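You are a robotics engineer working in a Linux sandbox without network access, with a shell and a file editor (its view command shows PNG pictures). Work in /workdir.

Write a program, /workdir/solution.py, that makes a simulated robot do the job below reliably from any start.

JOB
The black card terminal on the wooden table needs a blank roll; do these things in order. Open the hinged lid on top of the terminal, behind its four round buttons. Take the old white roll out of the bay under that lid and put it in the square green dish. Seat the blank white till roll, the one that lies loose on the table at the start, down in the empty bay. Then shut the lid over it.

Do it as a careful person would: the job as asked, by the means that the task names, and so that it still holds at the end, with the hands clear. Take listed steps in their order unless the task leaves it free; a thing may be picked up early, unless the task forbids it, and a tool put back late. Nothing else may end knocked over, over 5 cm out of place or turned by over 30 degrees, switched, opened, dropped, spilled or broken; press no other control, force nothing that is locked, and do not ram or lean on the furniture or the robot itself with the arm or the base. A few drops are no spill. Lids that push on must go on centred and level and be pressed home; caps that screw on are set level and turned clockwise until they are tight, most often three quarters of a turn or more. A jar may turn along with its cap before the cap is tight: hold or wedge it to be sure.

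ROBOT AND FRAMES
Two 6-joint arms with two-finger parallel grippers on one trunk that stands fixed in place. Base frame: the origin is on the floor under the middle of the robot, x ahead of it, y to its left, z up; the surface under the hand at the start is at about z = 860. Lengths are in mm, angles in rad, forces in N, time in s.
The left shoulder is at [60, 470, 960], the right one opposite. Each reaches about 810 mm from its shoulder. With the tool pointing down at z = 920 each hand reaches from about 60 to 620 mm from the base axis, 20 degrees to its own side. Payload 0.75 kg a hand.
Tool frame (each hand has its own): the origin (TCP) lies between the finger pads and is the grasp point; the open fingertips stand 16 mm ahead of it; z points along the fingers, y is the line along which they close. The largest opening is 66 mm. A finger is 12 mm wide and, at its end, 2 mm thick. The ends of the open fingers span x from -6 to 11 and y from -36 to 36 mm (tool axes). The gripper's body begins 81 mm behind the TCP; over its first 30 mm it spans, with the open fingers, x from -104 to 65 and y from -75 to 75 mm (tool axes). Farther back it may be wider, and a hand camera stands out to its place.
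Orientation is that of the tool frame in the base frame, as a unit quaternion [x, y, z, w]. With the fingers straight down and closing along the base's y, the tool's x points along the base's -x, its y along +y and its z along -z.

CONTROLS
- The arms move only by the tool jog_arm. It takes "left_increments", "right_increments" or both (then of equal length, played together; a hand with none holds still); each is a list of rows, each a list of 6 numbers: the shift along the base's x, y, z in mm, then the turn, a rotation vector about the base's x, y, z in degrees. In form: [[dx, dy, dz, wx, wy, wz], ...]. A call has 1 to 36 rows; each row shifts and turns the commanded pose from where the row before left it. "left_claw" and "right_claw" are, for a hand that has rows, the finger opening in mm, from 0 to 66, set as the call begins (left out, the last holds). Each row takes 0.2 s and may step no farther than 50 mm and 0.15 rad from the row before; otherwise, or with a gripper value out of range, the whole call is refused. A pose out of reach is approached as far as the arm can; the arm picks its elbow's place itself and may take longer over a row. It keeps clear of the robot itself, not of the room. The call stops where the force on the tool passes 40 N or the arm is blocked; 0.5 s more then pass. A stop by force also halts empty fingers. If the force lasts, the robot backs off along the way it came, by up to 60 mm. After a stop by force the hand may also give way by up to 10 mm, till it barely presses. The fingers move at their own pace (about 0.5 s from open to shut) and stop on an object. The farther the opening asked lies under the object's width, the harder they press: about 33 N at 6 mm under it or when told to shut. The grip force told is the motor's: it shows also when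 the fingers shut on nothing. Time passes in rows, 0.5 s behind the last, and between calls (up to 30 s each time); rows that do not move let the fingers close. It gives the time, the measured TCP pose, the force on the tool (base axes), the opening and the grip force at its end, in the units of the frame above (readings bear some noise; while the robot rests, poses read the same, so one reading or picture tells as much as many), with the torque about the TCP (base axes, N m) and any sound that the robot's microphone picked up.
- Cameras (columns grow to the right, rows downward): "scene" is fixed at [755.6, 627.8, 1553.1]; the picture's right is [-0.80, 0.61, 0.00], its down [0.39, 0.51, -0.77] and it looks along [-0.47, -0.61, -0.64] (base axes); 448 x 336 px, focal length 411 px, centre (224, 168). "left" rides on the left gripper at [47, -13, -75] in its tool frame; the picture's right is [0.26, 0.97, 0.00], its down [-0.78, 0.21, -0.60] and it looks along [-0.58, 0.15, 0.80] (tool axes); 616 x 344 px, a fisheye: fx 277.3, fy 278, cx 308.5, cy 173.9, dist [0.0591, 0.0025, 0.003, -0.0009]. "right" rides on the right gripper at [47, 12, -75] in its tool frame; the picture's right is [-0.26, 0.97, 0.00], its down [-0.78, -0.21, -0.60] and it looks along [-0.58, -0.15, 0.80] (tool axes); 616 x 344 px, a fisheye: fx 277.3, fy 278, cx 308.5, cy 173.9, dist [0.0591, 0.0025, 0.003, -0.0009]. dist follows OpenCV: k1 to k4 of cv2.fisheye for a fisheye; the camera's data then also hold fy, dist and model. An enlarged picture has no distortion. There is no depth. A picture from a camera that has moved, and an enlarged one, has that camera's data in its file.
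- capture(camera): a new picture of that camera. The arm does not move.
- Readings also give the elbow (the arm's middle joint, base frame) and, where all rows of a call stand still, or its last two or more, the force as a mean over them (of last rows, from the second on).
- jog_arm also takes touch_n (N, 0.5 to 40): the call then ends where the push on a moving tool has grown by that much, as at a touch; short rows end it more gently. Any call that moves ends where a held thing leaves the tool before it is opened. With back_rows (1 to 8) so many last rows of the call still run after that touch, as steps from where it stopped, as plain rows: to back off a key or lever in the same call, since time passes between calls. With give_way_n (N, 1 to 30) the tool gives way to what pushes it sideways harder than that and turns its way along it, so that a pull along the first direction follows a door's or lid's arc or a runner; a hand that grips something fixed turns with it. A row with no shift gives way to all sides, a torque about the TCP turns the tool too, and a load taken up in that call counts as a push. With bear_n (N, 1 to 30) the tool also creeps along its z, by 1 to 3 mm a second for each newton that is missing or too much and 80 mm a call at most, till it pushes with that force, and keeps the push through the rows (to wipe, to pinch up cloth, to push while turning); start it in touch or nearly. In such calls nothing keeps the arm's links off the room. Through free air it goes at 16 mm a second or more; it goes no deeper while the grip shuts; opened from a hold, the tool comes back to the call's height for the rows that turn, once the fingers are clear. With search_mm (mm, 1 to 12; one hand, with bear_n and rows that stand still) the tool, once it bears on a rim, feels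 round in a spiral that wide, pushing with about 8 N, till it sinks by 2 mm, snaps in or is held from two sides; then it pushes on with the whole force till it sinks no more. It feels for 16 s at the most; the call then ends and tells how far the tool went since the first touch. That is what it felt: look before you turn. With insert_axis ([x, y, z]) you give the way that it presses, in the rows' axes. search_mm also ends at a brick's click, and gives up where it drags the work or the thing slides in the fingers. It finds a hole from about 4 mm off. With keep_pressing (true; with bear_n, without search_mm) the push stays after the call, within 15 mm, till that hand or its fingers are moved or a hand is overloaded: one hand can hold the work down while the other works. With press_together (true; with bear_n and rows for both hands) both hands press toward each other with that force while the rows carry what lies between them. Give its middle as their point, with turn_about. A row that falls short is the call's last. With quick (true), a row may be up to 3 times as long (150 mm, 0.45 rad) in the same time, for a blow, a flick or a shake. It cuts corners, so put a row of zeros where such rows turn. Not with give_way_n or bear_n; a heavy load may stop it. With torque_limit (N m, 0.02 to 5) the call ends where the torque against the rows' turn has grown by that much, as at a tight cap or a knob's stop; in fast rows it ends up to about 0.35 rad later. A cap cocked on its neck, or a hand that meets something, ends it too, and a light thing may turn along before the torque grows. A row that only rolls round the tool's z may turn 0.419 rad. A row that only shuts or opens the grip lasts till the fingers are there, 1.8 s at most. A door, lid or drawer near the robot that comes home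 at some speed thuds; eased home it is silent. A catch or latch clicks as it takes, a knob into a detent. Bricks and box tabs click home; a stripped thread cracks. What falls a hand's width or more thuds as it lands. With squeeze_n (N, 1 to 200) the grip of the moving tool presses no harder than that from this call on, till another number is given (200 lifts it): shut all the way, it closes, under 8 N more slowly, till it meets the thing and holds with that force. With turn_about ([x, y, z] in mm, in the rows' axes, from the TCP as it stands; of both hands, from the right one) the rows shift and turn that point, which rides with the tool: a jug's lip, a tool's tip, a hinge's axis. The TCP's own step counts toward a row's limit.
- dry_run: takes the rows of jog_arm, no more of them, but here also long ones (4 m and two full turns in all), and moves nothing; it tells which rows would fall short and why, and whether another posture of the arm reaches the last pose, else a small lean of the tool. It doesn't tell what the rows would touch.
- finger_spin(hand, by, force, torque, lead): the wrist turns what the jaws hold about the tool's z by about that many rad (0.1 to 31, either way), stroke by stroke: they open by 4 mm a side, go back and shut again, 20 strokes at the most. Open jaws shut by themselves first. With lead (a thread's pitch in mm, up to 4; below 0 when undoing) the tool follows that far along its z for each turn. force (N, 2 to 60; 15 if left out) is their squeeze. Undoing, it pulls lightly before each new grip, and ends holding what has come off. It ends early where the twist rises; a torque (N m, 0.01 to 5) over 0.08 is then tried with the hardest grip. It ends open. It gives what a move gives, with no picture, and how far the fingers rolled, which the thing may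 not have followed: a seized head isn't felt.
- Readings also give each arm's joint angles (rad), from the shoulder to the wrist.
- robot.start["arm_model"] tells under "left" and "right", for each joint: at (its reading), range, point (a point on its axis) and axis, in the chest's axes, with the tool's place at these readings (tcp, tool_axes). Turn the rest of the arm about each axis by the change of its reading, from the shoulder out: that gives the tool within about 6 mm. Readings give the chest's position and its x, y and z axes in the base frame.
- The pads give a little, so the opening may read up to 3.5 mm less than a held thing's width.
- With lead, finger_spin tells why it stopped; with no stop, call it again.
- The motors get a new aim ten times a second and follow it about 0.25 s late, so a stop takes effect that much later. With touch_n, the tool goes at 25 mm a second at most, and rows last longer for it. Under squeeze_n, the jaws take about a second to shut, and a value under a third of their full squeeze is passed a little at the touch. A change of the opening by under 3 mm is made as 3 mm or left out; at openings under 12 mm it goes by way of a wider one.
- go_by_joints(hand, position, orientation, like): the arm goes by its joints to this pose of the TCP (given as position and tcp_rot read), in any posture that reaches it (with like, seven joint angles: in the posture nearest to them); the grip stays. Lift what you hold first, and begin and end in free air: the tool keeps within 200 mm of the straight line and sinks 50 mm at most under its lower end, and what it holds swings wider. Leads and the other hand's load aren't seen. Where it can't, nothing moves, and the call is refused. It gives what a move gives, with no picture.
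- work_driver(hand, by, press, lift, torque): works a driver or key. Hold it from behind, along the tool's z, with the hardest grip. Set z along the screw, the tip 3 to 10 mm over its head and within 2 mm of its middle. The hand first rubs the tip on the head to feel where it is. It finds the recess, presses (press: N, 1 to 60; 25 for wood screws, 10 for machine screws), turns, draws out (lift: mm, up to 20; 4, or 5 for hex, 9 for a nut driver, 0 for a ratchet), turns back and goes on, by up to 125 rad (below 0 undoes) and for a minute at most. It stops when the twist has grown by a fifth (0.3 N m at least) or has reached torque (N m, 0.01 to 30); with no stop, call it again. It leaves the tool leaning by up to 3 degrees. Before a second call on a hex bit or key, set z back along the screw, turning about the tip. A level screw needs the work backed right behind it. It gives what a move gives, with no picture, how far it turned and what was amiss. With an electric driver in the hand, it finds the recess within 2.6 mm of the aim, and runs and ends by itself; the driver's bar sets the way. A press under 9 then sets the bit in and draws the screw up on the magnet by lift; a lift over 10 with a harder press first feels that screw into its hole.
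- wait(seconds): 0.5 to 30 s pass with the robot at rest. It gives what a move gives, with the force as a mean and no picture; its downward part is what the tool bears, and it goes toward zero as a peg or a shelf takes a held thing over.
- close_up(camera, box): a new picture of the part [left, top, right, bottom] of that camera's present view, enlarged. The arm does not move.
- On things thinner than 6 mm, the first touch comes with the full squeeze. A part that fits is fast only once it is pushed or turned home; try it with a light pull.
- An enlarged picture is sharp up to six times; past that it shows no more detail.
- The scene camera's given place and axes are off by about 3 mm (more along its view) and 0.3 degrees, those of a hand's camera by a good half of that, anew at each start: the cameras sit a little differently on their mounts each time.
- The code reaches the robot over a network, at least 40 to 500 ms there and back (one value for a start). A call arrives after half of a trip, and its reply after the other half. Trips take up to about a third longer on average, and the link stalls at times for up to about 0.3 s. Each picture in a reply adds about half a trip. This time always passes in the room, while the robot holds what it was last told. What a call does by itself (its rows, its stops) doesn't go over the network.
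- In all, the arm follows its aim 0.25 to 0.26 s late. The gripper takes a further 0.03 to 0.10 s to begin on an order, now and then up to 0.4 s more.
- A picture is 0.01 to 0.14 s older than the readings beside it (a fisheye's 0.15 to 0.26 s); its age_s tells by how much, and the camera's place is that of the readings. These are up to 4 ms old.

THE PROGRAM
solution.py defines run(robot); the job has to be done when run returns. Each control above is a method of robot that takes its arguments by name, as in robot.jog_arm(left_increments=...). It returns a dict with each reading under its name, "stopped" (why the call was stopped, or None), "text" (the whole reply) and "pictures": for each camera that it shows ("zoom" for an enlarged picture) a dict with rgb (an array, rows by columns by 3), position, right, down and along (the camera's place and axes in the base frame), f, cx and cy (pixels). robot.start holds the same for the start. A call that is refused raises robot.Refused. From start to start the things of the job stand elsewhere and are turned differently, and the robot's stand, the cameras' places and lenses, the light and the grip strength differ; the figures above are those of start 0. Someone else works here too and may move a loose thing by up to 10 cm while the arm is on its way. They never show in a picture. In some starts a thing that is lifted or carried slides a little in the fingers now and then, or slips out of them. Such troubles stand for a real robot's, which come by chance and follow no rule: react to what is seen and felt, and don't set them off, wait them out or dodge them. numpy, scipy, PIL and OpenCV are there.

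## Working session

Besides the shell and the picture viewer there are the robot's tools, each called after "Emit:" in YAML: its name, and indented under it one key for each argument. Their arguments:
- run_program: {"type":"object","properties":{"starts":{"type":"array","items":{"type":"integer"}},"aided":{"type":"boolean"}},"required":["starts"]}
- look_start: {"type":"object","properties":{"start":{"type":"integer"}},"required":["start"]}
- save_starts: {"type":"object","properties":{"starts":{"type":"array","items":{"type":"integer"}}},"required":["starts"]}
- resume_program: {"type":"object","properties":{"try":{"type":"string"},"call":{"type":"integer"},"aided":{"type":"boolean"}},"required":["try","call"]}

Start 0 reads:
time_s: 0.0
left_position: [261.7, 125.6, 1156.8]
left_tcp_rot: [0.0, 1.0, 0.005, -0.003]
left_force: [-0.8, -0.4, 0.2]
left_ft_torque: [0.05, -0.02, 0.02]
left_width: 65.9
left_finger_force: 0.1
left_joint angles: [1.04, 0.227, 0.0, 0.941, 0.0, 1.984, 1.04]
left_elbow: [123.1, 362.0, 1239.0]
right_position: [276.4, -88.1, 1155.6]
right_tcp_rot: [-0.001, 1.0, -0.005, -0.003]
right_force: [-1.3, -1.1, -0.5]
right_ft_torque: [0.02, -0.05, 0.0]
right_width: 65.9
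right_finger_force: 0.1
right_joint angles: [1.054, 0.436, 0.0, 0.614, 0.002, 2.103, 1.052]
right_elbow: [149.1, -313.0, 1206.9]
chest position: [0.0, -0.1, 960.0]
chest axes: [[1.0, 0.0, 0.0], [0.0, 1.0, 0.0], [0.0, 0.0, 1.0]]
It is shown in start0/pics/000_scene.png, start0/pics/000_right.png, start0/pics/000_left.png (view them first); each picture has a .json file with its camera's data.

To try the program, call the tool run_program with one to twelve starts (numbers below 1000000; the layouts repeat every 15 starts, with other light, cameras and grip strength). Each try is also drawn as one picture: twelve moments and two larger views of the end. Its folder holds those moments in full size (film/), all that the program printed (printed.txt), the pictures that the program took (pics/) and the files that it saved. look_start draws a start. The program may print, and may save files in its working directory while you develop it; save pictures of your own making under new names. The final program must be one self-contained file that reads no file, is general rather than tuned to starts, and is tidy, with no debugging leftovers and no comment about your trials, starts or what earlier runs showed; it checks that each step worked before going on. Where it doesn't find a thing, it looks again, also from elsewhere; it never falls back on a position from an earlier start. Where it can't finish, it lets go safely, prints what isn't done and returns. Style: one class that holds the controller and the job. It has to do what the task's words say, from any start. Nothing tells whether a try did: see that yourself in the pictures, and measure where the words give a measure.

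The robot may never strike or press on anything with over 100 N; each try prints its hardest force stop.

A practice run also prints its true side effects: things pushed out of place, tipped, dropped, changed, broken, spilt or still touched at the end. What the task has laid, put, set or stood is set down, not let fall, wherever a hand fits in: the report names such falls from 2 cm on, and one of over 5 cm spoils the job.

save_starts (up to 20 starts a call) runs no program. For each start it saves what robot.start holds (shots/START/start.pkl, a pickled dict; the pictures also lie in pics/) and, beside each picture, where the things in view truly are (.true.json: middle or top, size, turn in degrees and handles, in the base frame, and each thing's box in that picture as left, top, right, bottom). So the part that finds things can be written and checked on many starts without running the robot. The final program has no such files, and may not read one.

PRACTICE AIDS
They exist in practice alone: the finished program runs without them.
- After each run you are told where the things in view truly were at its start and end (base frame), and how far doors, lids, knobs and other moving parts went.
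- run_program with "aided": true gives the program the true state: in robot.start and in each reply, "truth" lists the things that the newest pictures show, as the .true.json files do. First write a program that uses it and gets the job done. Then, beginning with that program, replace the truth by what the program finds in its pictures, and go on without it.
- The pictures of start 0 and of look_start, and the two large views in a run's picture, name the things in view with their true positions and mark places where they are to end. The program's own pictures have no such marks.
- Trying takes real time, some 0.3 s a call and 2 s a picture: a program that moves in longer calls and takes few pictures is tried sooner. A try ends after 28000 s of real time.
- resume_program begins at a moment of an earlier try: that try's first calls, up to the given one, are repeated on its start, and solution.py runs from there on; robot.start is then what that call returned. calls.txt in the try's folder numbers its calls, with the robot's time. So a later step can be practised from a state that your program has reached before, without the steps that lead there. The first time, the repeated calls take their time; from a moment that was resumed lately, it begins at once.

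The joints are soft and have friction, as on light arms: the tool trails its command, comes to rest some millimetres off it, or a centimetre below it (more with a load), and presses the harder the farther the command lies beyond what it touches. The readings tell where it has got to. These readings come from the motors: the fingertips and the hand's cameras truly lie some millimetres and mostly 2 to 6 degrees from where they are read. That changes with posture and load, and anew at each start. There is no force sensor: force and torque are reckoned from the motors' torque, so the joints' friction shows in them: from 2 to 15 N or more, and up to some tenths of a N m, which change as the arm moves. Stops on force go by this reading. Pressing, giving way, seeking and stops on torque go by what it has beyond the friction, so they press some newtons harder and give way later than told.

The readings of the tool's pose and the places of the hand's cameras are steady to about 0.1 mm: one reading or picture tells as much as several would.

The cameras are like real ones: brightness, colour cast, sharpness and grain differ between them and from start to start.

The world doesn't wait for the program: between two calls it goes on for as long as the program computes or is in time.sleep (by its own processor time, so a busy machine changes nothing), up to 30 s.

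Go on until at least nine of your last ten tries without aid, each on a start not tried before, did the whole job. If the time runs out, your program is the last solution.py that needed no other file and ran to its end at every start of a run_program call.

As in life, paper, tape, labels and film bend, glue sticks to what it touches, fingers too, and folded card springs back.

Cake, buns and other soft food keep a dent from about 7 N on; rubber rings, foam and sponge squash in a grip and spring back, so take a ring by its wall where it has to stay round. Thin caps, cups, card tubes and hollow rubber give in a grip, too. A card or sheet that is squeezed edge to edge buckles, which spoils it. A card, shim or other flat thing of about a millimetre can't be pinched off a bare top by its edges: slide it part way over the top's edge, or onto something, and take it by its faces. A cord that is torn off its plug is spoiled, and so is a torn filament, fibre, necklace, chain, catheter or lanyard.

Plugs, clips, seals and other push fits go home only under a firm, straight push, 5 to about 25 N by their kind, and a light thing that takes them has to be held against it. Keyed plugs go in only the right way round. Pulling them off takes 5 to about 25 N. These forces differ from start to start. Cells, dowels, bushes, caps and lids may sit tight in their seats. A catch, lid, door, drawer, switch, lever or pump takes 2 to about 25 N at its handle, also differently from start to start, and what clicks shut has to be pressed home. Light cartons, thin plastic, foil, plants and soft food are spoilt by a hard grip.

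```bash
cd /workdir; ls -laR . | head -50; cat start0/pics/*.json; nproc; free -g; python3 -V
```

```text
.:
total 16
drwxr-xr-x  4 agent agent 4096 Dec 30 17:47 .
drwxr-xr-x 22 root  root  4096 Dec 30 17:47 ..
drwxr-xr-x  2 agent agent 4096 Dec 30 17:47 pics
drwxr-xr-x  3 agent agent 4096 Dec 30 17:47 start0

./pics:
total 8
drwxr-xr-x 2 agent agent 4096 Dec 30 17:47 .
drwxr-xr-x 4 agent agent 4096 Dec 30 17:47 ..

./start0:
total 12
drwxr-xr-x 3 agent agent 4096 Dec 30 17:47 .
drwxr-xr-x 4 agent agent 4096 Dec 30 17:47 ..
drwxr-xr-x 2 agent agent 4096 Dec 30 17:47 pics

./start0/pics:
total 940
drwxr-xr-x 2 agent agent   4096 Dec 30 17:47 .
drwxr-xr-x 3 agent agent   4096 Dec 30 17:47 ..
-rw-r--r-- 1 agent agent    270 Jan  1  1970 000_left.json
-rw-r--r-- 1 agent agent 336151 Jan  1  1970 000_left.png
-rw-r--r-- 1 agent agent    271 Jan  1  1970 000_right.json
-rw-r--r-- 1 agent agent 338192 Jan  1  1970 000_right.png
-rw-r--r-- 1 agent agent    195 Jan  1  1970 000_scene.json
-rw-r--r-- 1 agent agent 259880 Jan  1  1970 000_scene.png
{"position": [215.4, 111.8, 1231.3], "right": [-0.2543, 0.967, 0.0106], "down": [0.7786, 0.1983, 0.5953], "along": [0.5735, 0.1596, -0.8034], "f": 277.3, "cx": 308.5, "cy": 173.9, "fy": 278.0, "dist": [0.0591, 0.0025, 0.003, -0.0009], "model": "fisheye", "age_s": 0.215}{"position": [229.9, -74.9, 1231.3], "right": [0.2565, 0.9665, -0.012], "down": [0.7794, -0.1994, 0.594], "along": [0.5716, -0.1616, -0.8044], "f": 277.3, "cx": 308.5, "cy": 173.9, "fy": 278.0, "dist": [0.0591, 0.0025, 0.003, -0.0009], "model": "fisheye", "age_s": 0.207}{"position": [755.6, 627.8, 1553.1], "right": [-0.795, 0.6066, 0.0], "down": [0.3859, 0.5057, -0.7716], "along": [-0.4681, -0.6134, -0.6362], "f": 411.4, "cx": 224.0, "cy": 168.0, "age_s": 0.071}2
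               total        used        free      shared  buff/cache   available
Mem:               3           0           3           0           0           3
Swap:              0           0           0
Python 3.13.15
```

View /workdir/start0/pics/000_scene.png

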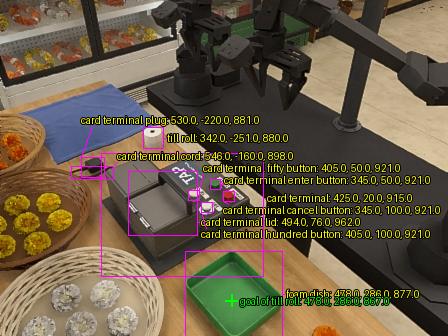

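View /workdir/start0/pics/000_right.png

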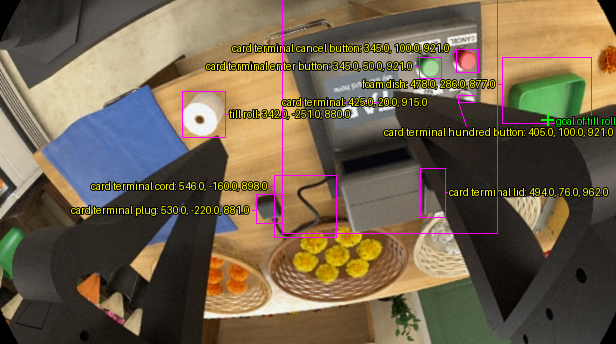

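View /workdir/start0/pics/000_left.png

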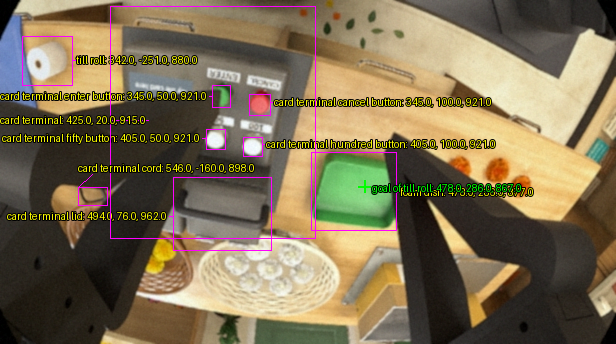

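Emit:
save_starts:
  starts: [0,1,2,3,4,5,6,7,8,9,10,11,12,13,14]

```text
shots/0: start.pkl, pics/000_scene.true.json, pics/000_right.true.json, pics/000_left.true.json
shots/1: start.pkl, pics/000_scene.true.json, pics/000_right.true.json, pics/000_left.true.json
shots/2: start.pkl, pics/000_scene.true.json, pics/000_right.true.json, pics/000_left.true.json
shots/3: start.pkl, pics/000_scene.true.json, pics/000_right.true.json, pics/000_left.true.json
shots/4: start.pkl, pics/000_scene.true.json, pics/000_right.true.json, pics/000_left.true.json
shots/5: start.pkl, pics/000_scene.true.json, pics/000_right.true.json, pics/000_left.true.json
shots/6: start.pkl, pics/000_scene.true.json, pics/000_right.true.json, pics/000_left.true.json
shots/7: start.pkl, pics/000_scene.true.json, pics/000_right.true.json, pics/000_left.true.json
shots/8: start.pkl, pics/000_scene.true.json, pics/000_right.true.json, pics/000_left.true.json
shots/9: start.pkl, pics/000_scene.true.json, pics/000_right.true.json, pics/000_left.true.json
shots/10: start.pkl, pics/000_scene.true.json, pics/000_right.true.json, pics/000_left.true.json
shots/11: start.pkl, pics/000_scene.true.json, pics/000_right.true.json, pics/000_left.true.json
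shots/12: start.pkl, pics/000_scene.true.json, pics/000_right.true.json, pics/000_left.true.json
shots/13: start.pkl, pics/000_scene.true.json, pics/000_right.true.json, pics/000_left.true.json
shots/14: start.pkl, pics/000_scene.true.json, pics/000_right.true.json, pics/000_left.true.json
```

```bash
cd /workdir; ls -R shots/0; cat shots/0/pics/000_scene.true.json; echo; python3 -c "
import pickle
s=pickle.load(open('shots/0/start.pkl','rb'))
for k,v in s.items():
    if k=='pictures':
        for c,p in v.items():
            print(c,{a:(b.shape if a=='rgb' else b) for a,b in p.items()})
    else: print(k,repr(v))
"; pip list 2>/dev/null
```

```text
shots/0:
pics
start.pkl

shots/0/pics:
000_left.json
000_left.png
000_left.true.json
000_right.json
000_right.png
000_right.true.json
000_scene.json
000_scene.png
000_scene.true.json
{"time_s": 0.0, "things": [{"name": "card terminal lid", "centre": [494.0, 76.0, 962.0], "handles": [[467.0, 76.0, 998.0]], "moves": "turns", "axis": [0.0, 1.0, 0.0], "pivot": [550.0, 20.0, 964.0], "now": -0.0, "shut_open": [0.0, 100.0], "box": [128, 171, 197, 235]}, {"name": "foam dish", "centre": [478.0, 286.0, 877.0], "size": [150.0, 125.0, 35.0], "yaw": 92.0, "tilt": 0, "foot_top_z": [860.0, 895.0], "box": [185, 251, 282, 336]}, {"name": "till roll", "centre": [342.0, -251.0, 880.0], "size": [50.0, 50.0, 40.0], "yaw": 180.0, "tilt": 0, "foot_top_z": [860.0, 900.0], "box": [143, 127, 163, 148]}, {"name": "card terminal cancel button", "centre": [345.0, 100.0, 921.0], "handles": [[345.0, 100.0, 925.0]], "moves": "slides", "axis": [0.0, 0.0, -1.0], "now": -0.0, "shut_open": [0.0, 6.0], "box": [223, 191, 234, 201]}, {"name": "card terminal enter button", "centre": [345.0, 50.0, 921.0], "handles": [[345.0, 50.0, 925.0]], "moves": "slides", "axis":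 [0.0, 0.0, -1.0], "now": -0.0, "shut_open": [0.0, 6.0], "box": [210, 179, 220, 189]}, {"name": "card terminal hundred button", "centre": [405.0, 100.0, 921.0], "handles": [[405.0, 100.0, 925.0]], "moves": "slides", "axis": [0.0, 0.0, -1.0], "now": -0.0, "shut_open": [0.0, 6.0], "box": [201, 202, 212, 212]}, {"name": "card terminal fifty button", "centre": [405.0, 50.0, 921.0], "handles": [[405.0, 50.0, 925.0]], "moves": "slides", "axis": [0.0, 0.0, -1.0], "now": -0.0, "shut_open": [0.0, 6.0], "box": [188, 190, 199, 200]}, {"name": "card terminal", "centre": [425.0, 20.0, 915.0], "size": [270.0, 280.0, 110.0], "yaw": -90.0, "tilt": 0, "foot_top_z": [860.0, 970.0], "box": [101, 153, 263, 276]}, {"name": "card terminal cord", "centre": [546.0, -160.0, 898.0], "corners": [[505.0, -98.0, 880.0], [567.0, -221.0, 894.0], [598.0, -212.0, 901.0], [505.0, -98.0, 880.0]], "top_z": 930.0, "box": [71, 166, 113, 179]}, {"name": "card terminal plug", "centre": [530.0, -220.0, 881.0], "size": [36.0, 40.0, 43.0], "yaw": 90.0, "tilt": 0, "foot_top_z": [860.0, 903.0], "box": [81, 157, 104, 177]}]}
stopped None
text 'time_s: 0.0\nleft_position: [261.7, 125.6, 1156.8]\nleft_tcp_rot: [0.0, 1.0, 0.005, -0.003]\nleft_force: [-0.8, -0.4, 0.2]\nleft_ft_torque: [0.05, -0.02, 0.02]\nleft_width: 65.9\nleft_finger_force: 0.1\nleft_joint angles: [1.04, 0.227, 0.0, 0.941, 0.0, 1.984, 1.04]\nleft_elbow: [123.1, 362.0, 1239.0]\nright_position: [276.4, -88.1, 1155.6]\nright_tcp_rot: [-0.001, 1.0, -0.005, -0.003]\nright_force: [-1.3, -1.1, -0.5]\nright_ft_torque: [0.02, -0.05, 0.0]\nright_width: 65.9\nright_finger_force: 0.1\nright_joint angles: [1.054, 0.436, 0.0, 0.614, 0.002, 2.103, 1.052]\nright_elbow: [149.1, -313.0, 1206.9]\nchest position: [0.0, -0.1, 960.0]\nchest axes: [[1.0, 0.0, 0.0], [0.0, 1.0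, 0.0], [0.0, 0.0, 1.0]]'
time_s 0.0
left_position [261.7, 125.6, 1156.8]
left_tcp_rot [0.0, 1.0, 0.005, -0.003]
left_force [-0.8, -0.4, 0.2]
left_ft_torque [0.05, -0.02, 0.02]
left_width 65.9
left_finger_force 0.1
left_joint angles [1.04, 0.227, 0.0, 0.941, 0.0, 1.984, 1.04]
left_elbow [123.1, 362.0, 1239.0]
right_position [276.4, -88.1, 1155.6]
right_tcp_rot [-0.001, 1.0, -0.005, -0.003]
right_force [-1.3, -1.1, -0.5]
right_ft_torque [0.02, -0.05, 0.0]
right_width 65.9
right_finger_force 0.1
right_joint angles [1.054, 0.436, 0.0, 0.614, 0.002, 2.103, 1.052]
right_elbow [149.1, -313.0, 1206.9]
chest position [0.0, -0.1, 960.0]
chest axes [[1.0, 0.0, 0.0], [0.0, 1.0, 0.0], [0.0, 0.0, 1.0]]
scene {'position': array([ 755.6,  627.8, 1553.1]), 'right': array([-0.795 ,  0.6066,  0.    ]), 'down': array([ 0.3859,  0.5057, -0.7716]), 'along': array([-0.4681, -0.6134, -0.6362]), 'f': 411.4, 'cx': 224.0, 'cy': 168.0, 'age_s': 0.071, 'rgb': (336, 448, 3)}
right {'position': array([ 229.9,  -74.9, 1231.3]), 'right': array([ 0.2565,  0.9665, -0.012 ]), 'down': array([ 0.7794, -0.1994,  0.594 ]), 'along': array([ 0.5716, -0.1616, -0.8044]), 'f': 277.3, 'cx': 308.5, 'cy': 173.9, 'fy': 278.0, 'dist': array([ 0.0591,  0.0025,  0.003 , -0.0009]), 'model': 'fisheye', 'age_s': 0.207, 'rgb': (344, 616, 3)}
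left {'position': array([ 215.4,  111.8, 1231.3]), 'right': array([-0.2543,  0.967 ,  0.0106]), 'down': array([0.7786, 0.1983, 0.5953]), 'along': array([ 0.5735,  0.1596, -0.8034]), 'f': 277.3, 'cx': 308.5, 'cy': 173.9, 'fy': 278.0, 'dist': array([ 0.0591,  0.0025,  0.003 , -0.0009]), 'model': 'fisheye', 'age_s': 0.215, 'rgb': (344, 616, 3)}
arm_model {'left': {'at': [1.04074, 0.22654, 0.0, 0.94143, -0.00052, 1.98514, 1.04039], 'range': [[-3.05433, 3.05433], [-1.81514, 1.22173], [0.0, 0.0], [0.03491, 3.10669], [-3.05433, 3.05433], [-1.8326, 2.19911], [-3.05433, 3.05433]], 'point': [[60.0, 470.0, -48.0], [60.0, 470.0, 0.0], [60.0, 470.0, 0.0], [123.4, 361.8, 279.0], [216.4, 203.0, 357.3], [262.9, 123.7, 396.5], [262.4, 124.7, 291.8]], 'axis': [[0.0, 0.0, -1.0], [0.8628, 0.5056, 0.0], [0.0, 0.0, 0.0], [0.8628, 0.5056, 0.0], [-0.4651, 0.7937, -0.392], [0.8627, 0.5057, 0.0005], [0.0054, -0.0102, 0.9999]], 'slides': [False, False, False, False, False, False, False], 'tcp': [261.9, 125.7, 196.8], 'tool_axes': [[-1.0, -0.0007, 0.0046], [-0.0007, 0.9999, 0.0102], [-0.0046, 0.0102, -0.9999]]}, 'right': {'at': [1.0547, 0.43686, 0.0, 0.61505, 0.0014, 2.10242, 1.05226], 'range': [[-3.05433, 3.05433], [-1.81514, 1.22173], [0.0, 0.0], [0.03491, 3.10669], [-3.05433, 3.05433], [-1.8326, 2.19911], [-3.05433, 3.05433]], 'point': [[60.0, -470.0, -48.1], [60.0, -470.0, 0.0], [60.0, -470.0, 0.0], [149.3, -312.7, 246.6], [235.0, -161.6, 345.8], [277.8, -86.1, 395.4], [277.1, -87.2, 290.7]], 'axis': [[0.0, 0.0, 1.0], [-0.8697, 0.4935, 0.0], [0.0, 0.0, 0.0], [-0.8697, 0.4935, 0.0], [0.4286, 0.7553, 0.4959], [-0.8701, 0.4929, 0.0012], [-0.0073, -0.0105, -0.9999]], 'slides': [False, False, False, False, False, False, False], 'tcp': [276.5, -88.2, 195.7], 'tool_axes': [[-1.0, -0.0022, 0.0065], [-0.0023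, 0.9999, -0.0104], [-0.0065, -0.0105, -0.9999]]}}
```

```bash
cd /workdir; python3 -c "
import json,pickle,numpy as np
for s in range(15):
    T={}
    for c in ['scene','left','right']:
        for t in json.load(open(f'shots/{s}/pics/000_{c}.true.json'))['things']:
            T.setdefault(t['name'],t)
    p=pickle.load(open(f'shots/{s}/start.pkl','rb'))
    print('---',s,p['pictures']['scene']['position'],p['pictures']['scene']['f'],p['left_position'],p['right_position'],p['chest position'])
    for n,t in T.items():
        if 'button' in n and 'enter' not in n: continue
        print('   ',n,{k:v for k,v in t.items() if k not in ('name','box','moves','now','corners')})
"
python3 -c "
from PIL import Image
for c in ['scene']:
    W,H=448,336
    im=Image.new('RGB',(W*4,H*4))
    for s in range(15):
        im.paste(Image.open(f'shots/{s}/pics/000_{c}.png'),((s%4)*W,(s//4)*H))
    im.save('m_scene.png')
for c in ['left','right']:
    W,H=616,344
    im=Image.new('RGB',(W*3,H*5))
    for s in range(15):
        im.paste(Image.open(f'shots/{s}/pics/000_{c}.png'),((s%3)*W,(s//3)*H))
    im.save(f'm_{c}.png')
"; python3 -c "import cv2,scipy,numpy;print(cv2.__version__,scipy.__version__,numpy.__version__)"; python3 -c "import matplotlib"; python3 -c "import torch"; python3 -c "import sklearn"; which gcc g++ cc
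```

```text
--- 0 [ 755.6  627.8 1553.1] 411.4 [261.7, 125.6, 1156.8] [276.4, -88.1, 1155.6] [0.0, -0.1, 960.0]
    card terminal lid {'centre': [494.0, 76.0, 962.0], 'handles': [[467.0, 76.0, 998.0]], 'axis': [0.0, 1.0, 0.0], 'pivot': [550.0, 20.0, 964.0], 'shut_open': [0.0, 100.0]}
    foam dish {'centre': [478.0, 286.0, 877.0], 'size': [150.0, 125.0, 35.0], 'yaw': 92.0, 'tilt': 0, 'foot_top_z': [860.0, 895.0]}
    till roll {'centre': [342.0, -251.0, 880.0], 'size': [50.0, 50.0, 40.0], 'yaw': 180.0, 'tilt': 0, 'foot_top_z': [860.0, 900.0]}
    card terminal enter button {'centre': [345.0, 50.0, 921.0], 'handles': [[345.0, 50.0, 925.0]], 'axis': [0.0, 0.0, -1.0], 'shut_open': [0.0, 6.0]}
    card terminal {'centre': [425.0, 20.0, 915.0], 'size': [270.0, 280.0, 110.0], 'yaw': -90.0, 'tilt': 0, 'foot_top_z': [860.0, 970.0]}
    card terminal cord {'centre': [546.0, -160.0, 898.0], 'top_z': 930.0}
    card terminal plug {'centre': [530.0, -220.0, 881.0], 'size': [36.0, 40.0, 43.0], 'yaw': 90.0, 'tilt': 0, 'foot_top_z': [860.0, 903.0]}
--- 1 [ 657.2  705.5 1939.9] 461.6 [268.4, 111.2, 1155.9] [268.3, -110.8, 1156.3] [0.0, -0.1, 960.0]
    card terminal lid {'centre': [494.0, 26.0, 962.0], 'handles': [[467.0, 26.0, 998.0]], 'axis': [0.0, 1.0, 0.0], 'pivot': [550.0, -30.0, 964.0], 'shut_open': [0.0, 100.0]}
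    foam dish {'centre': [400.0, 197.0, 877.0], 'size': [150.0, 125.0, 35.0], 'yaw': -91.0, 'tilt': 0, 'foot_top_z': [860.0, 895.0]}
    till roll {'centre': [397.0, -297.0, 880.0], 'size': [50.0, 50.0, 40.0], 'yaw': -97.0, 'tilt': 0, 'foot_top_z': [860.0, 900.0]}
    card terminal enter button {'centre': [345.0, 0.0, 921.0], 'handles': [[345.0, 0.0, 925.0]], 'axis': [0.0, 0.0, -1.0], 'shut_open': [0.0, 6.0]}
    card terminal {'centre': [425.0, -30.0, 915.0], 'size': [270.0, 280.0, 110.0], 'yaw': -90.0, 'tilt': 0, 'foot_top_z': [860.0, 970.0]}
    card terminal cord {'centre': [546.0, -210.0, 898.0], 'top_z': 930.0}
    card terminal plug {'centre': [530.0, -270.0, 881.0], 'size': [36.0, 40.0, 43.0], 'yaw': 90.0, 'tilt': 0, 'foot_top_z': [860.0, 903.0]}
    marigold head {'centre': [399.0, 400.0, 874.0], 'size': [52.0, 52.0, 28.0], 'yaw': 90.0, 'tilt': 0, 'foot_top_z': [860.0, 888.0]}
--- 2 [ 277.5 -824.2 2092. ] 461.6 [296.1, 196.1, 1157.4] [300.7, -470.1, 1157.9] [-0.1, -0.1, 960.0]
    card terminal lid {'centre': [494.0, 126.0, 962.0], 'handles': [[467.0, 126.0, 998.0]], 'axis': [0.0, 1.0, 0.0], 'pivot': [550.0, 70.0, 964.0], 'shut_open': [0.0, 100.0]}
    foam dish {'centre': [425.0, 345.0, 877.0], 'size': [150.0, 125.0, 35.0], 'yaw': 171.0, 'tilt': 0, 'foot_top_z': [860.0, 895.0]}
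    till roll {'centre': [331.0, -123.0, 880.0], 'size': [50.0, 50.0, 40.0], 'yaw': -168.0, 'tilt': 0, 'foot_top_z': [860.0, 900.0]}
    card terminal enter button {'centre': [345.0, 100.0, 921.0], 'handles': [[345.0, 100.0, 925.0]], 'axis': [0.0, 0.0, -1.0], 'shut_open': [0.0, 6.0]}
    card terminal {'centre': [425.0, 70.0, 915.0], 'size': [270.0, 280.0, 110.0], 'yaw': -90.0, 'tilt': 0, 'foot_top_z': [860.0, 970.0]}
    microfibre cloth {'centre': [439.0, -429.0, 863.0], 'top_z': 865.0, 'own_corners': [[613.0, -589.0, 863.0], [598.0, -267.0, 863.0], [276.0, -275.0, 861.0], [290.0, -598.0, 863.0]], 'lies_open': 1.0}
    marigold head {'centre': [399.0, 500.0, 874.0], 'size': [52.0, 52.0, 28.0], 'yaw': 90.0, 'tilt': 0, 'foot_top_z': [860.0, 888.0]}
--- 3 [ 790.7  757.6 1885.5] 461.6 [257.2, 134.1, 1156.5] [276.7, -88.9, 1155.6] [0.1, -0.1, 960.0]
    card terminal lid {'centre': [494.0, 26.0, 962.0], 'handles': [[467.0, 26.0, 998.0]], 'axis': [0.0, 1.0, 0.0], 'pivot': [550.0, -30.0, 964.0], 'shut_open': [0.0, 100.0]}
    foam dish {'centre': [413.0, 240.0, 877.0], 'size': [150.0, 125.0, 35.0], 'yaw': -80.0, 'tilt': 0, 'foot_top_z': [860.0, 895.0]}
    till roll {'centre': [330.0, -253.0, 880.0], 'size': [50.0, 50.0, 40.0], 'yaw': -168.0, 'tilt': 0, 'foot_top_z': [860.0, 900.0]}
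    card terminal enter button {'centre': [345.0, 0.0, 921.0], 'handles': [[345.0, 0.0, 925.0]], 'axis': [0.0, 0.0, -1.0], 'shut_open': [0.0, 6.0]}
    card terminal {'centre': [425.0, -30.0, 915.0], 'size': [270.0, 280.0, 110.0], 'yaw': -90.0, 'tilt': 0, 'foot_top_z': [860.0, 970.0]}
    card terminal cord {'centre': [546.0, -210.0, 898.0], 'top_z': 930.0}
    card terminal plug {'centre': [530.0, -270.0, 881.0], 'size': [36.0, 40.0, 43.0], 'yaw': 90.0, 'tilt': 0, 'foot_top_z': [860.0, 903.0]}
    marigold head {'centre': [399.0, 400.0, 874.0], 'size': [52.0, 52.0, 28.0], 'yaw': 90.0, 'tilt': 0, 'foot_top_z': [860.0, 888.0]}
--- 4 [ 425.   506.7 1737.7] 429.4 [265.4, 118.0, 1155.8] [263.2, -121.7, 1156.9] [-0.1, -0.0, 960.0]
    card terminal lid {'centre': [494.0, -23.0, 962.0], 'handles': [[467.0, -23.0, 998.0]], 'axis': [0.0, 1.0, 0.0], 'pivot': [550.0, -80.0, 964.0], 'shut_open': [0.0, 100.0]}
    foam dish {'centre': [416.0, 208.0, 877.0], 'size': [150.0, 125.0, 35.0], 'yaw': 138.0, 'tilt': 0, 'foot_top_z': [860.0, 895.0]}
    till roll {'centre': [316.0, -349.0, 880.0], 'size': [50.0, 50.0, 40.0], 'yaw': 152.0, 'tilt': 0, 'foot_top_z': [860.0, 900.0]}
    card terminal enter button {'centre': [345.0, -50.0, 921.0], 'handles': [[345.0, -50.0, 925.0]], 'axis': [0.0, 0.0, -1.0], 'shut_open': [0.0, 6.0]}
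    card terminal {'centre': [425.0, -80.0, 915.0], 'size': [270.0, 280.0, 110.0], 'yaw': -90.0, 'tilt': 0, 'foot_top_z': [860.0, 970.0]}
    marigold head {'centre': [399.0, 350.0, 874.0], 'size': [52.0, 52.0, 28.0], 'yaw': 90.0, 'tilt': 0, 'foot_top_z': [860.0, 888.0]}
    card terminal cord {'centre': [546.0, -260.0, 898.0], 'top_z': 930.0}
    card terminal plug {'centre': [530.0, -320.0, 881.0], 'size': [36.0, 40.0, 43.0], 'yaw': 90.0, 'tilt': 0, 'foot_top_z': [860.0, 903.0]}
--- 5 [ 540.6  605.7 1677.4] 461.6 [257.9, 132.6, 1156.8] [270.0, -106.6, 1156.2] [-0.0, -0.3, 960.0]
    card terminal lid {'centre': [494.0, 76.0, 962.0], 'handles': [[467.0, 76.0, 998.0]], 'axis': [0.0, 1.0, 0.0], 'pivot': [550.0, 20.0, 964.0], 'shut_open': [0.0, 100.0]}
    foam dish {'centre': [391.0, 267.0, 877.0], 'size': [150.0, 125.0, 35.0], 'yaw': -55.0, 'tilt': 0, 'foot_top_z': [860.0, 895.0]}
    till roll {'centre': [379.0, -271.0, 880.0], 'size': [50.0, 50.0, 40.0], 'yaw': -79.0, 'tilt': 0, 'foot_top_z': [860.0, 900.0]}
    card terminal enter button {'centre': [345.0, 50.0, 921.0], 'handles': [[345.0, 50.0, 925.0]], 'axis': [0.0, 0.0, -1.0], 'shut_open': [0.0, 6.0]}
    card terminal {'centre': [425.0, 20.0, 915.0], 'size': [270.0, 280.0, 110.0], 'yaw': -90.0, 'tilt': 0, 'foot_top_z': [860.0, 970.0]}
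    card terminal cord {'centre': [546.0, -160.0, 898.0], 'top_z': 930.0}
    card terminal plug {'centre': [530.0, -220.0, 881.0], 'size': [36.0, 40.0, 43.0], 'yaw': 90.0, 'tilt': 0, 'foot_top_z': [860.0, 903.0]}
    marigold head {'centre': [399.0, 450.0, 874.0], 'size': [52.0, 52.0, 28.0], 'yaw': 90.0, 'tilt': 0, 'foot_top_z': [860.0, 888.0]}
--- 6 [ 405.9  731.4 2117.2] 406.6 [300.1, 188.8, 1156.7] [300.5, -469.6, 1158.2] [0.2, -0.3, 960.1]
    card terminal lid {'centre': [494.0, 126.0, 962.0], 'handles': [[467.0, 126.0, 998.0]], 'axis': [0.0, 1.0, 0.0], 'pivot': [550.0, 70.0, 964.0], 'shut_open': [0.0, 100.0]}
    foam dish {'centre': [444.0, 318.0, 877.0], 'size': [150.0, 125.0, 35.0], 'yaw': 105.0, 'tilt': 0, 'foot_top_z': [860.0, 895.0]}
    till roll {'centre': [356.0, -114.0, 880.0], 'size': [50.0, 50.0, 40.0], 'yaw': 63.0, 'tilt': 0, 'foot_top_z': [860.0, 900.0]}
    card terminal enter button {'centre': [345.0, 100.0, 921.0], 'handles': [[345.0, 100.0, 925.0]], 'axis': [0.0, 0.0, -1.0], 'shut_open': [0.0, 6.0]}
    card terminal {'centre': [425.0, 70.0, 915.0], 'size': [270.0, 280.0, 110.0], 'yaw': -90.0, 'tilt': 0, 'foot_top_z': [860.0, 970.0]}
    microfibre cloth {'centre': [439.0, -429.0, 863.0], 'top_z': 865.0, 'own_corners': [[613.0, -589.0, 863.0], [598.0, -267.0, 863.0], [276.0, -275.0, 861.0], [290.0, -598.0, 863.0]], 'lies_open': 1.0}
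    marigold head {'centre': [399.0, 500.0, 874.0], 'size': [52.0, 52.0, 28.0], 'yaw': 90.0, 'tilt': 0, 'foot_top_z': [860.0, 888.0]}
--- 7 [ 513.5  587.9 1674. ] 422.8 [256.6, 135.9, 1156.9] [272.1, -99.4, 1156.0] [0.1, 0.1, 960.1]
    card terminal lid {'centre': [494.0, 26.0, 962.0], 'handles': [[467.0, 26.0, 998.0]], 'axis': [0.0, 1.0, 0.0], 'pivot': [550.0, -30.0, 964.0], 'shut_open': [0.0, 100.0]}
    foam dish {'centre': [432.0, 245.0, 877.0], 'size': [150.0, 125.0, 35.0], 'yaw': -151.0, 'tilt': 0, 'foot_top_z': [860.0, 895.0]}
    till roll {'centre': [437.0, -249.0, 880.0], 'size': [50.0, 50.0, 40.0], 'yaw': -176.0, 'tilt': 0, 'foot_top_z': [860.0, 900.0]}
    card terminal enter button {'centre': [345.0, 0.0, 921.0], 'handles': [[345.0, 0.0, 925.0]], 'axis': [0.0, 0.0, -1.0], 'shut_open': [0.0, 6.0]}
    card terminal {'centre': [425.0, -30.0, 915.0], 'size': [270.0, 280.0, 110.0], 'yaw': -90.0, 'tilt': 0, 'foot_top_z': [860.0, 970.0]}
    card terminal cord {'centre': [546.0, -210.0, 898.0], 'top_z': 930.0}
    card terminal plug {'centre': [530.0, -270.0, 881.0], 'size': [36.0, 40.0, 43.0], 'yaw': 90.0, 'tilt': 0, 'foot_top_z': [860.0, 903.0]}
    marigold head {'centre': [399.0, 400.0, 874.0], 'size': [52.0, 52.0, 28.0], 'yaw': 90.0, 'tilt': 0, 'foot_top_z': [860.0, 888.0]}
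--- 8 [ 230.8 -761.2 2119. ] 461.6 [257.2, 135.2, 1156.0] [300.4, -470.4, 1158.0] [-0.1, 0.1, 960.1]
    card terminal lid {'centre': [544.0, 76.0, 962.0], 'handles': [[517.0, 76.0, 998.0]], 'axis': [0.0, 1.0, 0.0], 'pivot': [600.0, 20.0, 964.0], 'shut_open': [0.0, 100.0]}
    foam dish {'centre': [469.0, 283.0, 877.0], 'size': [150.0, 125.0, 35.0], 'yaw': -35.0, 'tilt': 0, 'foot_top_z': [860.0, 895.0]}
    till roll {'centre': [430.0, -204.0, 880.0], 'size': [50.0, 50.0, 40.0], 'yaw': 115.0, 'tilt': 0, 'foot_top_z': [860.0, 900.0]}
    card terminal enter button {'centre': [395.0, 50.0, 921.0], 'handles': [[395.0, 50.0, 925.0]], 'axis': [0.0, 0.0, -1.0], 'shut_open': [0.0, 6.0]}
    microfibre cloth {'centre': [489.0, -479.0, 863.0], 'top_z': 865.0, 'own_corners': [[663.0, -639.0, 863.0], [648.0, -317.0, 863.0], [326.0, -325.0, 861.0], [340.0, -648.0, 863.0]], 'lies_open': 1.0}
    card terminal {'centre': [475.0, 20.0, 915.0], 'size': [270.0, 280.0, 110.0], 'yaw': -90.0, 'tilt': 0, 'foot_top_z': [860.0, 970.0]}
--- 9 [ 577.1  735.  1979.4] 461.6 [268.4, 111.8, 1155.8] [262.0, -123.8, 1156.9] [0.0, 0.0, 960.1]
    card terminal lid {'centre': [494.0, -23.0, 962.0], 'handles': [[467.0, -23.0, 998.0]], 'axis': [0.0, 1.0, 0.0], 'pivot': [550.0, -80.0, 964.0], 'shut_open': [0.0, 100.0]}
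    foam dish {'centre': [458.0, 217.0, 877.0], 'size': [150.0, 125.0, 35.0], 'yaw': 145.0, 'tilt': 0, 'foot_top_z': [860.0, 895.0]}
    till roll {'centre': [417.0, -278.0, 880.0], 'size': [50.0, 50.0, 40.0], 'yaw': 12.0, 'tilt': 0, 'foot_top_z': [860.0, 900.0]}
    card terminal enter button {'centre': [345.0, -50.0, 921.0], 'handles': [[345.0, -50.0, 925.0]], 'axis': [0.0, 0.0, -1.0], 'shut_open': [0.0, 6.0]}
    card terminal {'centre': [425.0, -80.0, 915.0], 'size': [270.0, 280.0, 110.0], 'yaw': -90.0, 'tilt': 0, 'foot_top_z': [860.0, 970.0]}
    marigold head {'centre': [399.0, 350.0, 874.0], 'size': [52.0, 52.0, 28.0], 'yaw': 90.0, 'tilt': 0, 'foot_top_z': [860.0, 888.0]}
    card terminal cord {'centre': [546.0, -260.0, 898.0], 'top_z': 930.0}
    card terminal plug {'centre': [530.0, -320.0, 881.0], 'size': [36.0, 40.0, 43.0], 'yaw': 90.0, 'tilt': 0, 'foot_top_z': [860.0, 903.0]}
--- 10 [ 821.   557.7 1604.9] 442.4 [263.7, 122.0, 1157.0] [278.2, -82.4, 1155.4] [-0.0, 0.1, 959.9]
    card terminal lid {'centre': [544.0, 26.0, 962.0], 'handles': [[517.0, 26.0, 998.0]], 'axis': [0.0, 1.0, 0.0], 'pivot': [600.0, -30.0, 964.0], 'shut_open': [0.0, 100.0]}
    foam dish {'centre': [517.0, 253.0, 877.0], 'size': [150.0, 125.0, 35.0], 'yaw': 153.0, 'tilt': 0, 'foot_top_z': [860.0, 895.0]}
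    till roll {'centre': [424.0, -320.0, 880.0], 'size': [50.0, 50.0, 40.0], 'yaw': 69.0, 'tilt': 0, 'foot_top_z': [860.0, 900.0]}
    card terminal enter button {'centre': [395.0, 0.0, 921.0], 'handles': [[395.0, 0.0, 925.0]], 'axis': [0.0, 0.0, -1.0], 'shut_open': [0.0, 6.0]}
    card terminal {'centre': [475.0, -30.0, 915.0], 'size': [270.0, 280.0, 110.0], 'yaw': -90.0, 'tilt': 0, 'foot_top_z': [860.0, 970.0]}
    card terminal cord {'centre': [596.0, -210.0, 898.0], 'top_z': 930.0}
    marigold head {'centre': [449.0, 400.0, 874.0], 'size': [52.0, 52.0, 28.0], 'yaw': 90.0, 'tilt': 0, 'foot_top_z': [860.0, 888.0]}
    card terminal plug {'centre': [580.0, -270.0, 881.0], 'size': [36.0, 40.0, 43.0], 'yaw': 90.0, 'tilt': 0, 'foot_top_z': [860.0, 903.0]}
--- 11 [ 794.7  615.2 1589.5] 436.1 [256.3, 137.5, 1157.3] [300.7, -470.0, 1158.1] [0.0, 0.0, 960.1]
    card terminal lid {'centre': [494.0, 76.0, 962.0], 'handles': [[467.0, 76.0, 998.0]], 'axis': [0.0, 1.0, 0.0], 'pivot': [550.0, 20.0, 964.0], 'shut_open': [0.0, 100.0]}
    foam dish {'centre': [408.0, 293.0, 877.0], 'size': [150.0, 125.0, 35.0], 'yaw': 48.0, 'tilt': 0, 'foot_top_z': [860.0, 895.0]}
    till roll {'centre': [388.0, -203.0, 880.0], 'size': [50.0, 50.0, 40.0], 'yaw': 82.0, 'tilt': 0, 'foot_top_z': [860.0, 900.0]}
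    card terminal enter button {'centre': [345.0, 50.0, 921.0], 'handles': [[345.0, 50.0, 925.0]], 'axis': [0.0, 0.0, -1.0], 'shut_open': [0.0, 6.0]}
    microfibre cloth {'centre': [439.0, -479.0, 863.0], 'top_z': 865.0, 'own_corners': [[613.0, -639.0, 863.0], [598.0, -317.0, 863.0], [276.0, -325.0, 861.0], [290.0, -648.0, 863.0]], 'lies_open': 1.0}
    card terminal {'centre': [425.0, 20.0, 915.0], 'size': [270.0, 280.0, 110.0], 'yaw': -90.0, 'tilt': 0, 'foot_top_z': [860.0, 970.0]}
    card terminal plug {'centre': [530.0, -220.0, 881.0], 'size': [36.0, 40.0, 43.0], 'yaw': 90.0, 'tilt': 0, 'foot_top_z': [860.0, 903.0]}
    marigold head {'centre': [399.0, 450.0, 874.0], 'size': [52.0, 52.0, 28.0], 'yaw': 90.0, 'tilt': 0, 'foot_top_z': [860.0, 888.0]}
--- 12 [1030.9 1193.9 2120.2] 461.6 [277.0, 221.7, 1157.8] [300.4, -469.8, 1158.5] [0.0, -0.1, 960.0]
    card terminal lid {'centre': [494.0, 126.0, 962.0], 'handles': [[467.0, 126.0, 998.0]], 'axis': [0.0, 1.0, 0.0], 'pivot': [550.0, 70.0, 964.0], 'shut_open': [0.0, 100.0]}
    foam dish {'centre': [467.0, 359.0, 877.0], 'size': [150.0, 125.0, 35.0], 'yaw': 39.0, 'tilt': 0, 'foot_top_z': [860.0, 895.0]}
    till roll {'centre': [406.0, -156.0, 880.0], 'size': [50.0, 50.0, 40.0], 'yaw': -79.0, 'tilt': 0, 'foot_top_z': [860.0, 900.0]}
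    card terminal enter button {'centre': [345.0, 100.0, 921.0], 'handles': [[345.0, 100.0, 925.0]], 'axis': [0.0, 0.0, -1.0], 'shut_open': [0.0, 6.0]}
    microfibre cloth {'centre': [439.0, -429.0, 863.0], 'top_z': 865.0, 'own_corners': [[613.0, -589.0, 863.0], [598.0, -267.0, 863.0], [276.0, -275.0, 861.0], [290.0, -598.0, 863.0]], 'lies_open': 1.0}
    card terminal {'centre': [425.0, 70.0, 915.0], 'size': [270.0, 280.0, 110.0], 'yaw': -90.0, 'tilt': 0, 'foot_top_z': [860.0, 970.0]}
    marigold head {'centre': [399.0, 500.0, 874.0], 'size': [52.0, 52.0, 28.0], 'yaw': 90.0, 'tilt': 0, 'foot_top_z': [860.0, 888.0]}
--- 13 [ 132.1 -553.2 1822.7] 430.2 [294.3, 197.9, 1157.6] [300.3, -469.6, 1158.6] [0.0, 0.2, 960.1]
    card terminal lid {'centre': [494.0, 76.0, 962.0], 'handles': [[467.0, 76.0, 998.0]], 'axis': [0.0, 1.0, 0.0], 'pivot': [550.0, 20.0, 964.0], 'shut_open': [0.0, 100.0]}
    foam dish {'centre': [396.0, 290.0, 877.0], 'size': [150.0, 125.0, 35.0], 'yaw': -19.0, 'tilt': 0, 'foot_top_z': [860.0, 895.0]}
    till roll {'centre': [350.0, -257.0, 880.0], 'size': [50.0, 50.0, 40.0], 'yaw': -128.0, 'tilt': 0, 'foot_top_z': [860.0, 900.0]}
    card terminal enter button {'centre': [345.0, 50.0, 921.0], 'handles': [[345.0, 50.0, 925.0]], 'axis': [0.0, 0.0, -1.0], 'shut_open': [0.0, 6.0]}
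    microfibre cloth {'centre': [439.0, -479.0, 863.0], 'top_z': 865.0, 'own_corners': [[613.0, -639.0, 863.0], [598.0, -317.0, 863.0], [276.0, -325.0, 861.0], [290.0, -648.0, 863.0]], 'lies_open': 1.0}
    card terminal {'centre': [425.0, 20.0, 915.0], 'size': [270.0, 280.0, 110.0], 'yaw': -90.0, 'tilt': 0, 'foot_top_z': [860.0, 970.0]}
    marigold head {'centre': [399.0, 450.0, 874.0], 'size': [52.0, 52.0, 28.0], 'yaw': 90.0, 'tilt': 0, 'foot_top_z': [860.0, 888.0]}
    card terminal plug {'centre': [530.0, -220.0, 881.0], 'size': [36.0, 40.0, 43.0], 'yaw': 90.0, 'tilt': 0, 'foot_top_z': [860.0, 903.0]}
--- 14 [ 576.3  899.9 1843.3] 461.6 [290.8, 203.3, 1179.2] [278.0, -84.4, 1156.2] [-0.1, 0.1, 960.0]
    card terminal lid {'centre': [494.0, 76.0, 962.0], 'handles': [[467.0, 76.0, 998.0]], 'axis': [0.0, 1.0, 0.0], 'pivot': [550.0, 20.0, 964.0], 'shut_open': [0.0, 100.0]}
    foam dish {'centre': [439.0, 261.0, 877.0], 'size': [150.0, 125.0, 35.0], 'yaw': 84.0, 'tilt': 0, 'foot_top_z': [860.0, 895.0]}
    till roll {'centre': [344.0, -220.0, 880.0], 'size': [50.0, 50.0, 40.0], 'yaw': -148.0, 'tilt': 0, 'foot_top_z': [860.0, 900.0]}
    card terminal enter button {'centre': [345.0, 50.0, 921.0], 'handles': [[345.0, 50.0, 925.0]], 'axis': [0.0, 0.0, -1.0], 'shut_open': [0.0, 6.0]}
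    card terminal {'centre': [425.0, 20.0, 915.0], 'size': [270.0, 280.0, 110.0], 'yaw': -90.0, 'tilt': 0, 'foot_top_z': [860.0, 970.0]}
    card terminal cord {'centre': [546.0, -160.0, 898.0], 'top_z': 930.0}
    card terminal plug {'centre': [530.0, -220.0, 881.0], 'size': [36.0, 40.0, 43.0], 'yaw': 90.0, 'tilt': 0, 'foot_top_z': [860.0, 903.0]}
    marigold head {'centre': [399.0, 450.0, 874.0], 'size': [52.0, 52.0, 28.0], 'yaw': 90.0, 'tilt': 0, 'foot_top_z': [860.0, 888.0]}
4.12.0 1.16.1 2.3.5Traceback (most recent call last):
  File "<string>", line 1, in <module>
    import matplotlib
ModuleNotFoundError: No module named 'matplotlib'
Traceback (most recent call last):
  File "<string>", line 1, in <module>
    import torch
ModuleNotFoundError: No module named 'torch'
Traceback (most recent call last):
  File "<string>", line 1, in <module>
    import sklearn
ModuleNotFoundError: No module named 'sklearn'
which: no gcc in (/usr/local/sbin:/usr/local/bin:/usr/sbin:/usr/bin:/sbin:/bin)
which: no g++ in (/usr/local/sbin:/usr/local/bin:/usr/sbin:/usr/bin:/sbin:/bin)
which: no cc in (/usr/local/sbin:/usr/local/bin:/usr/sbin:/usr/bin:/sbin:/bin)
```

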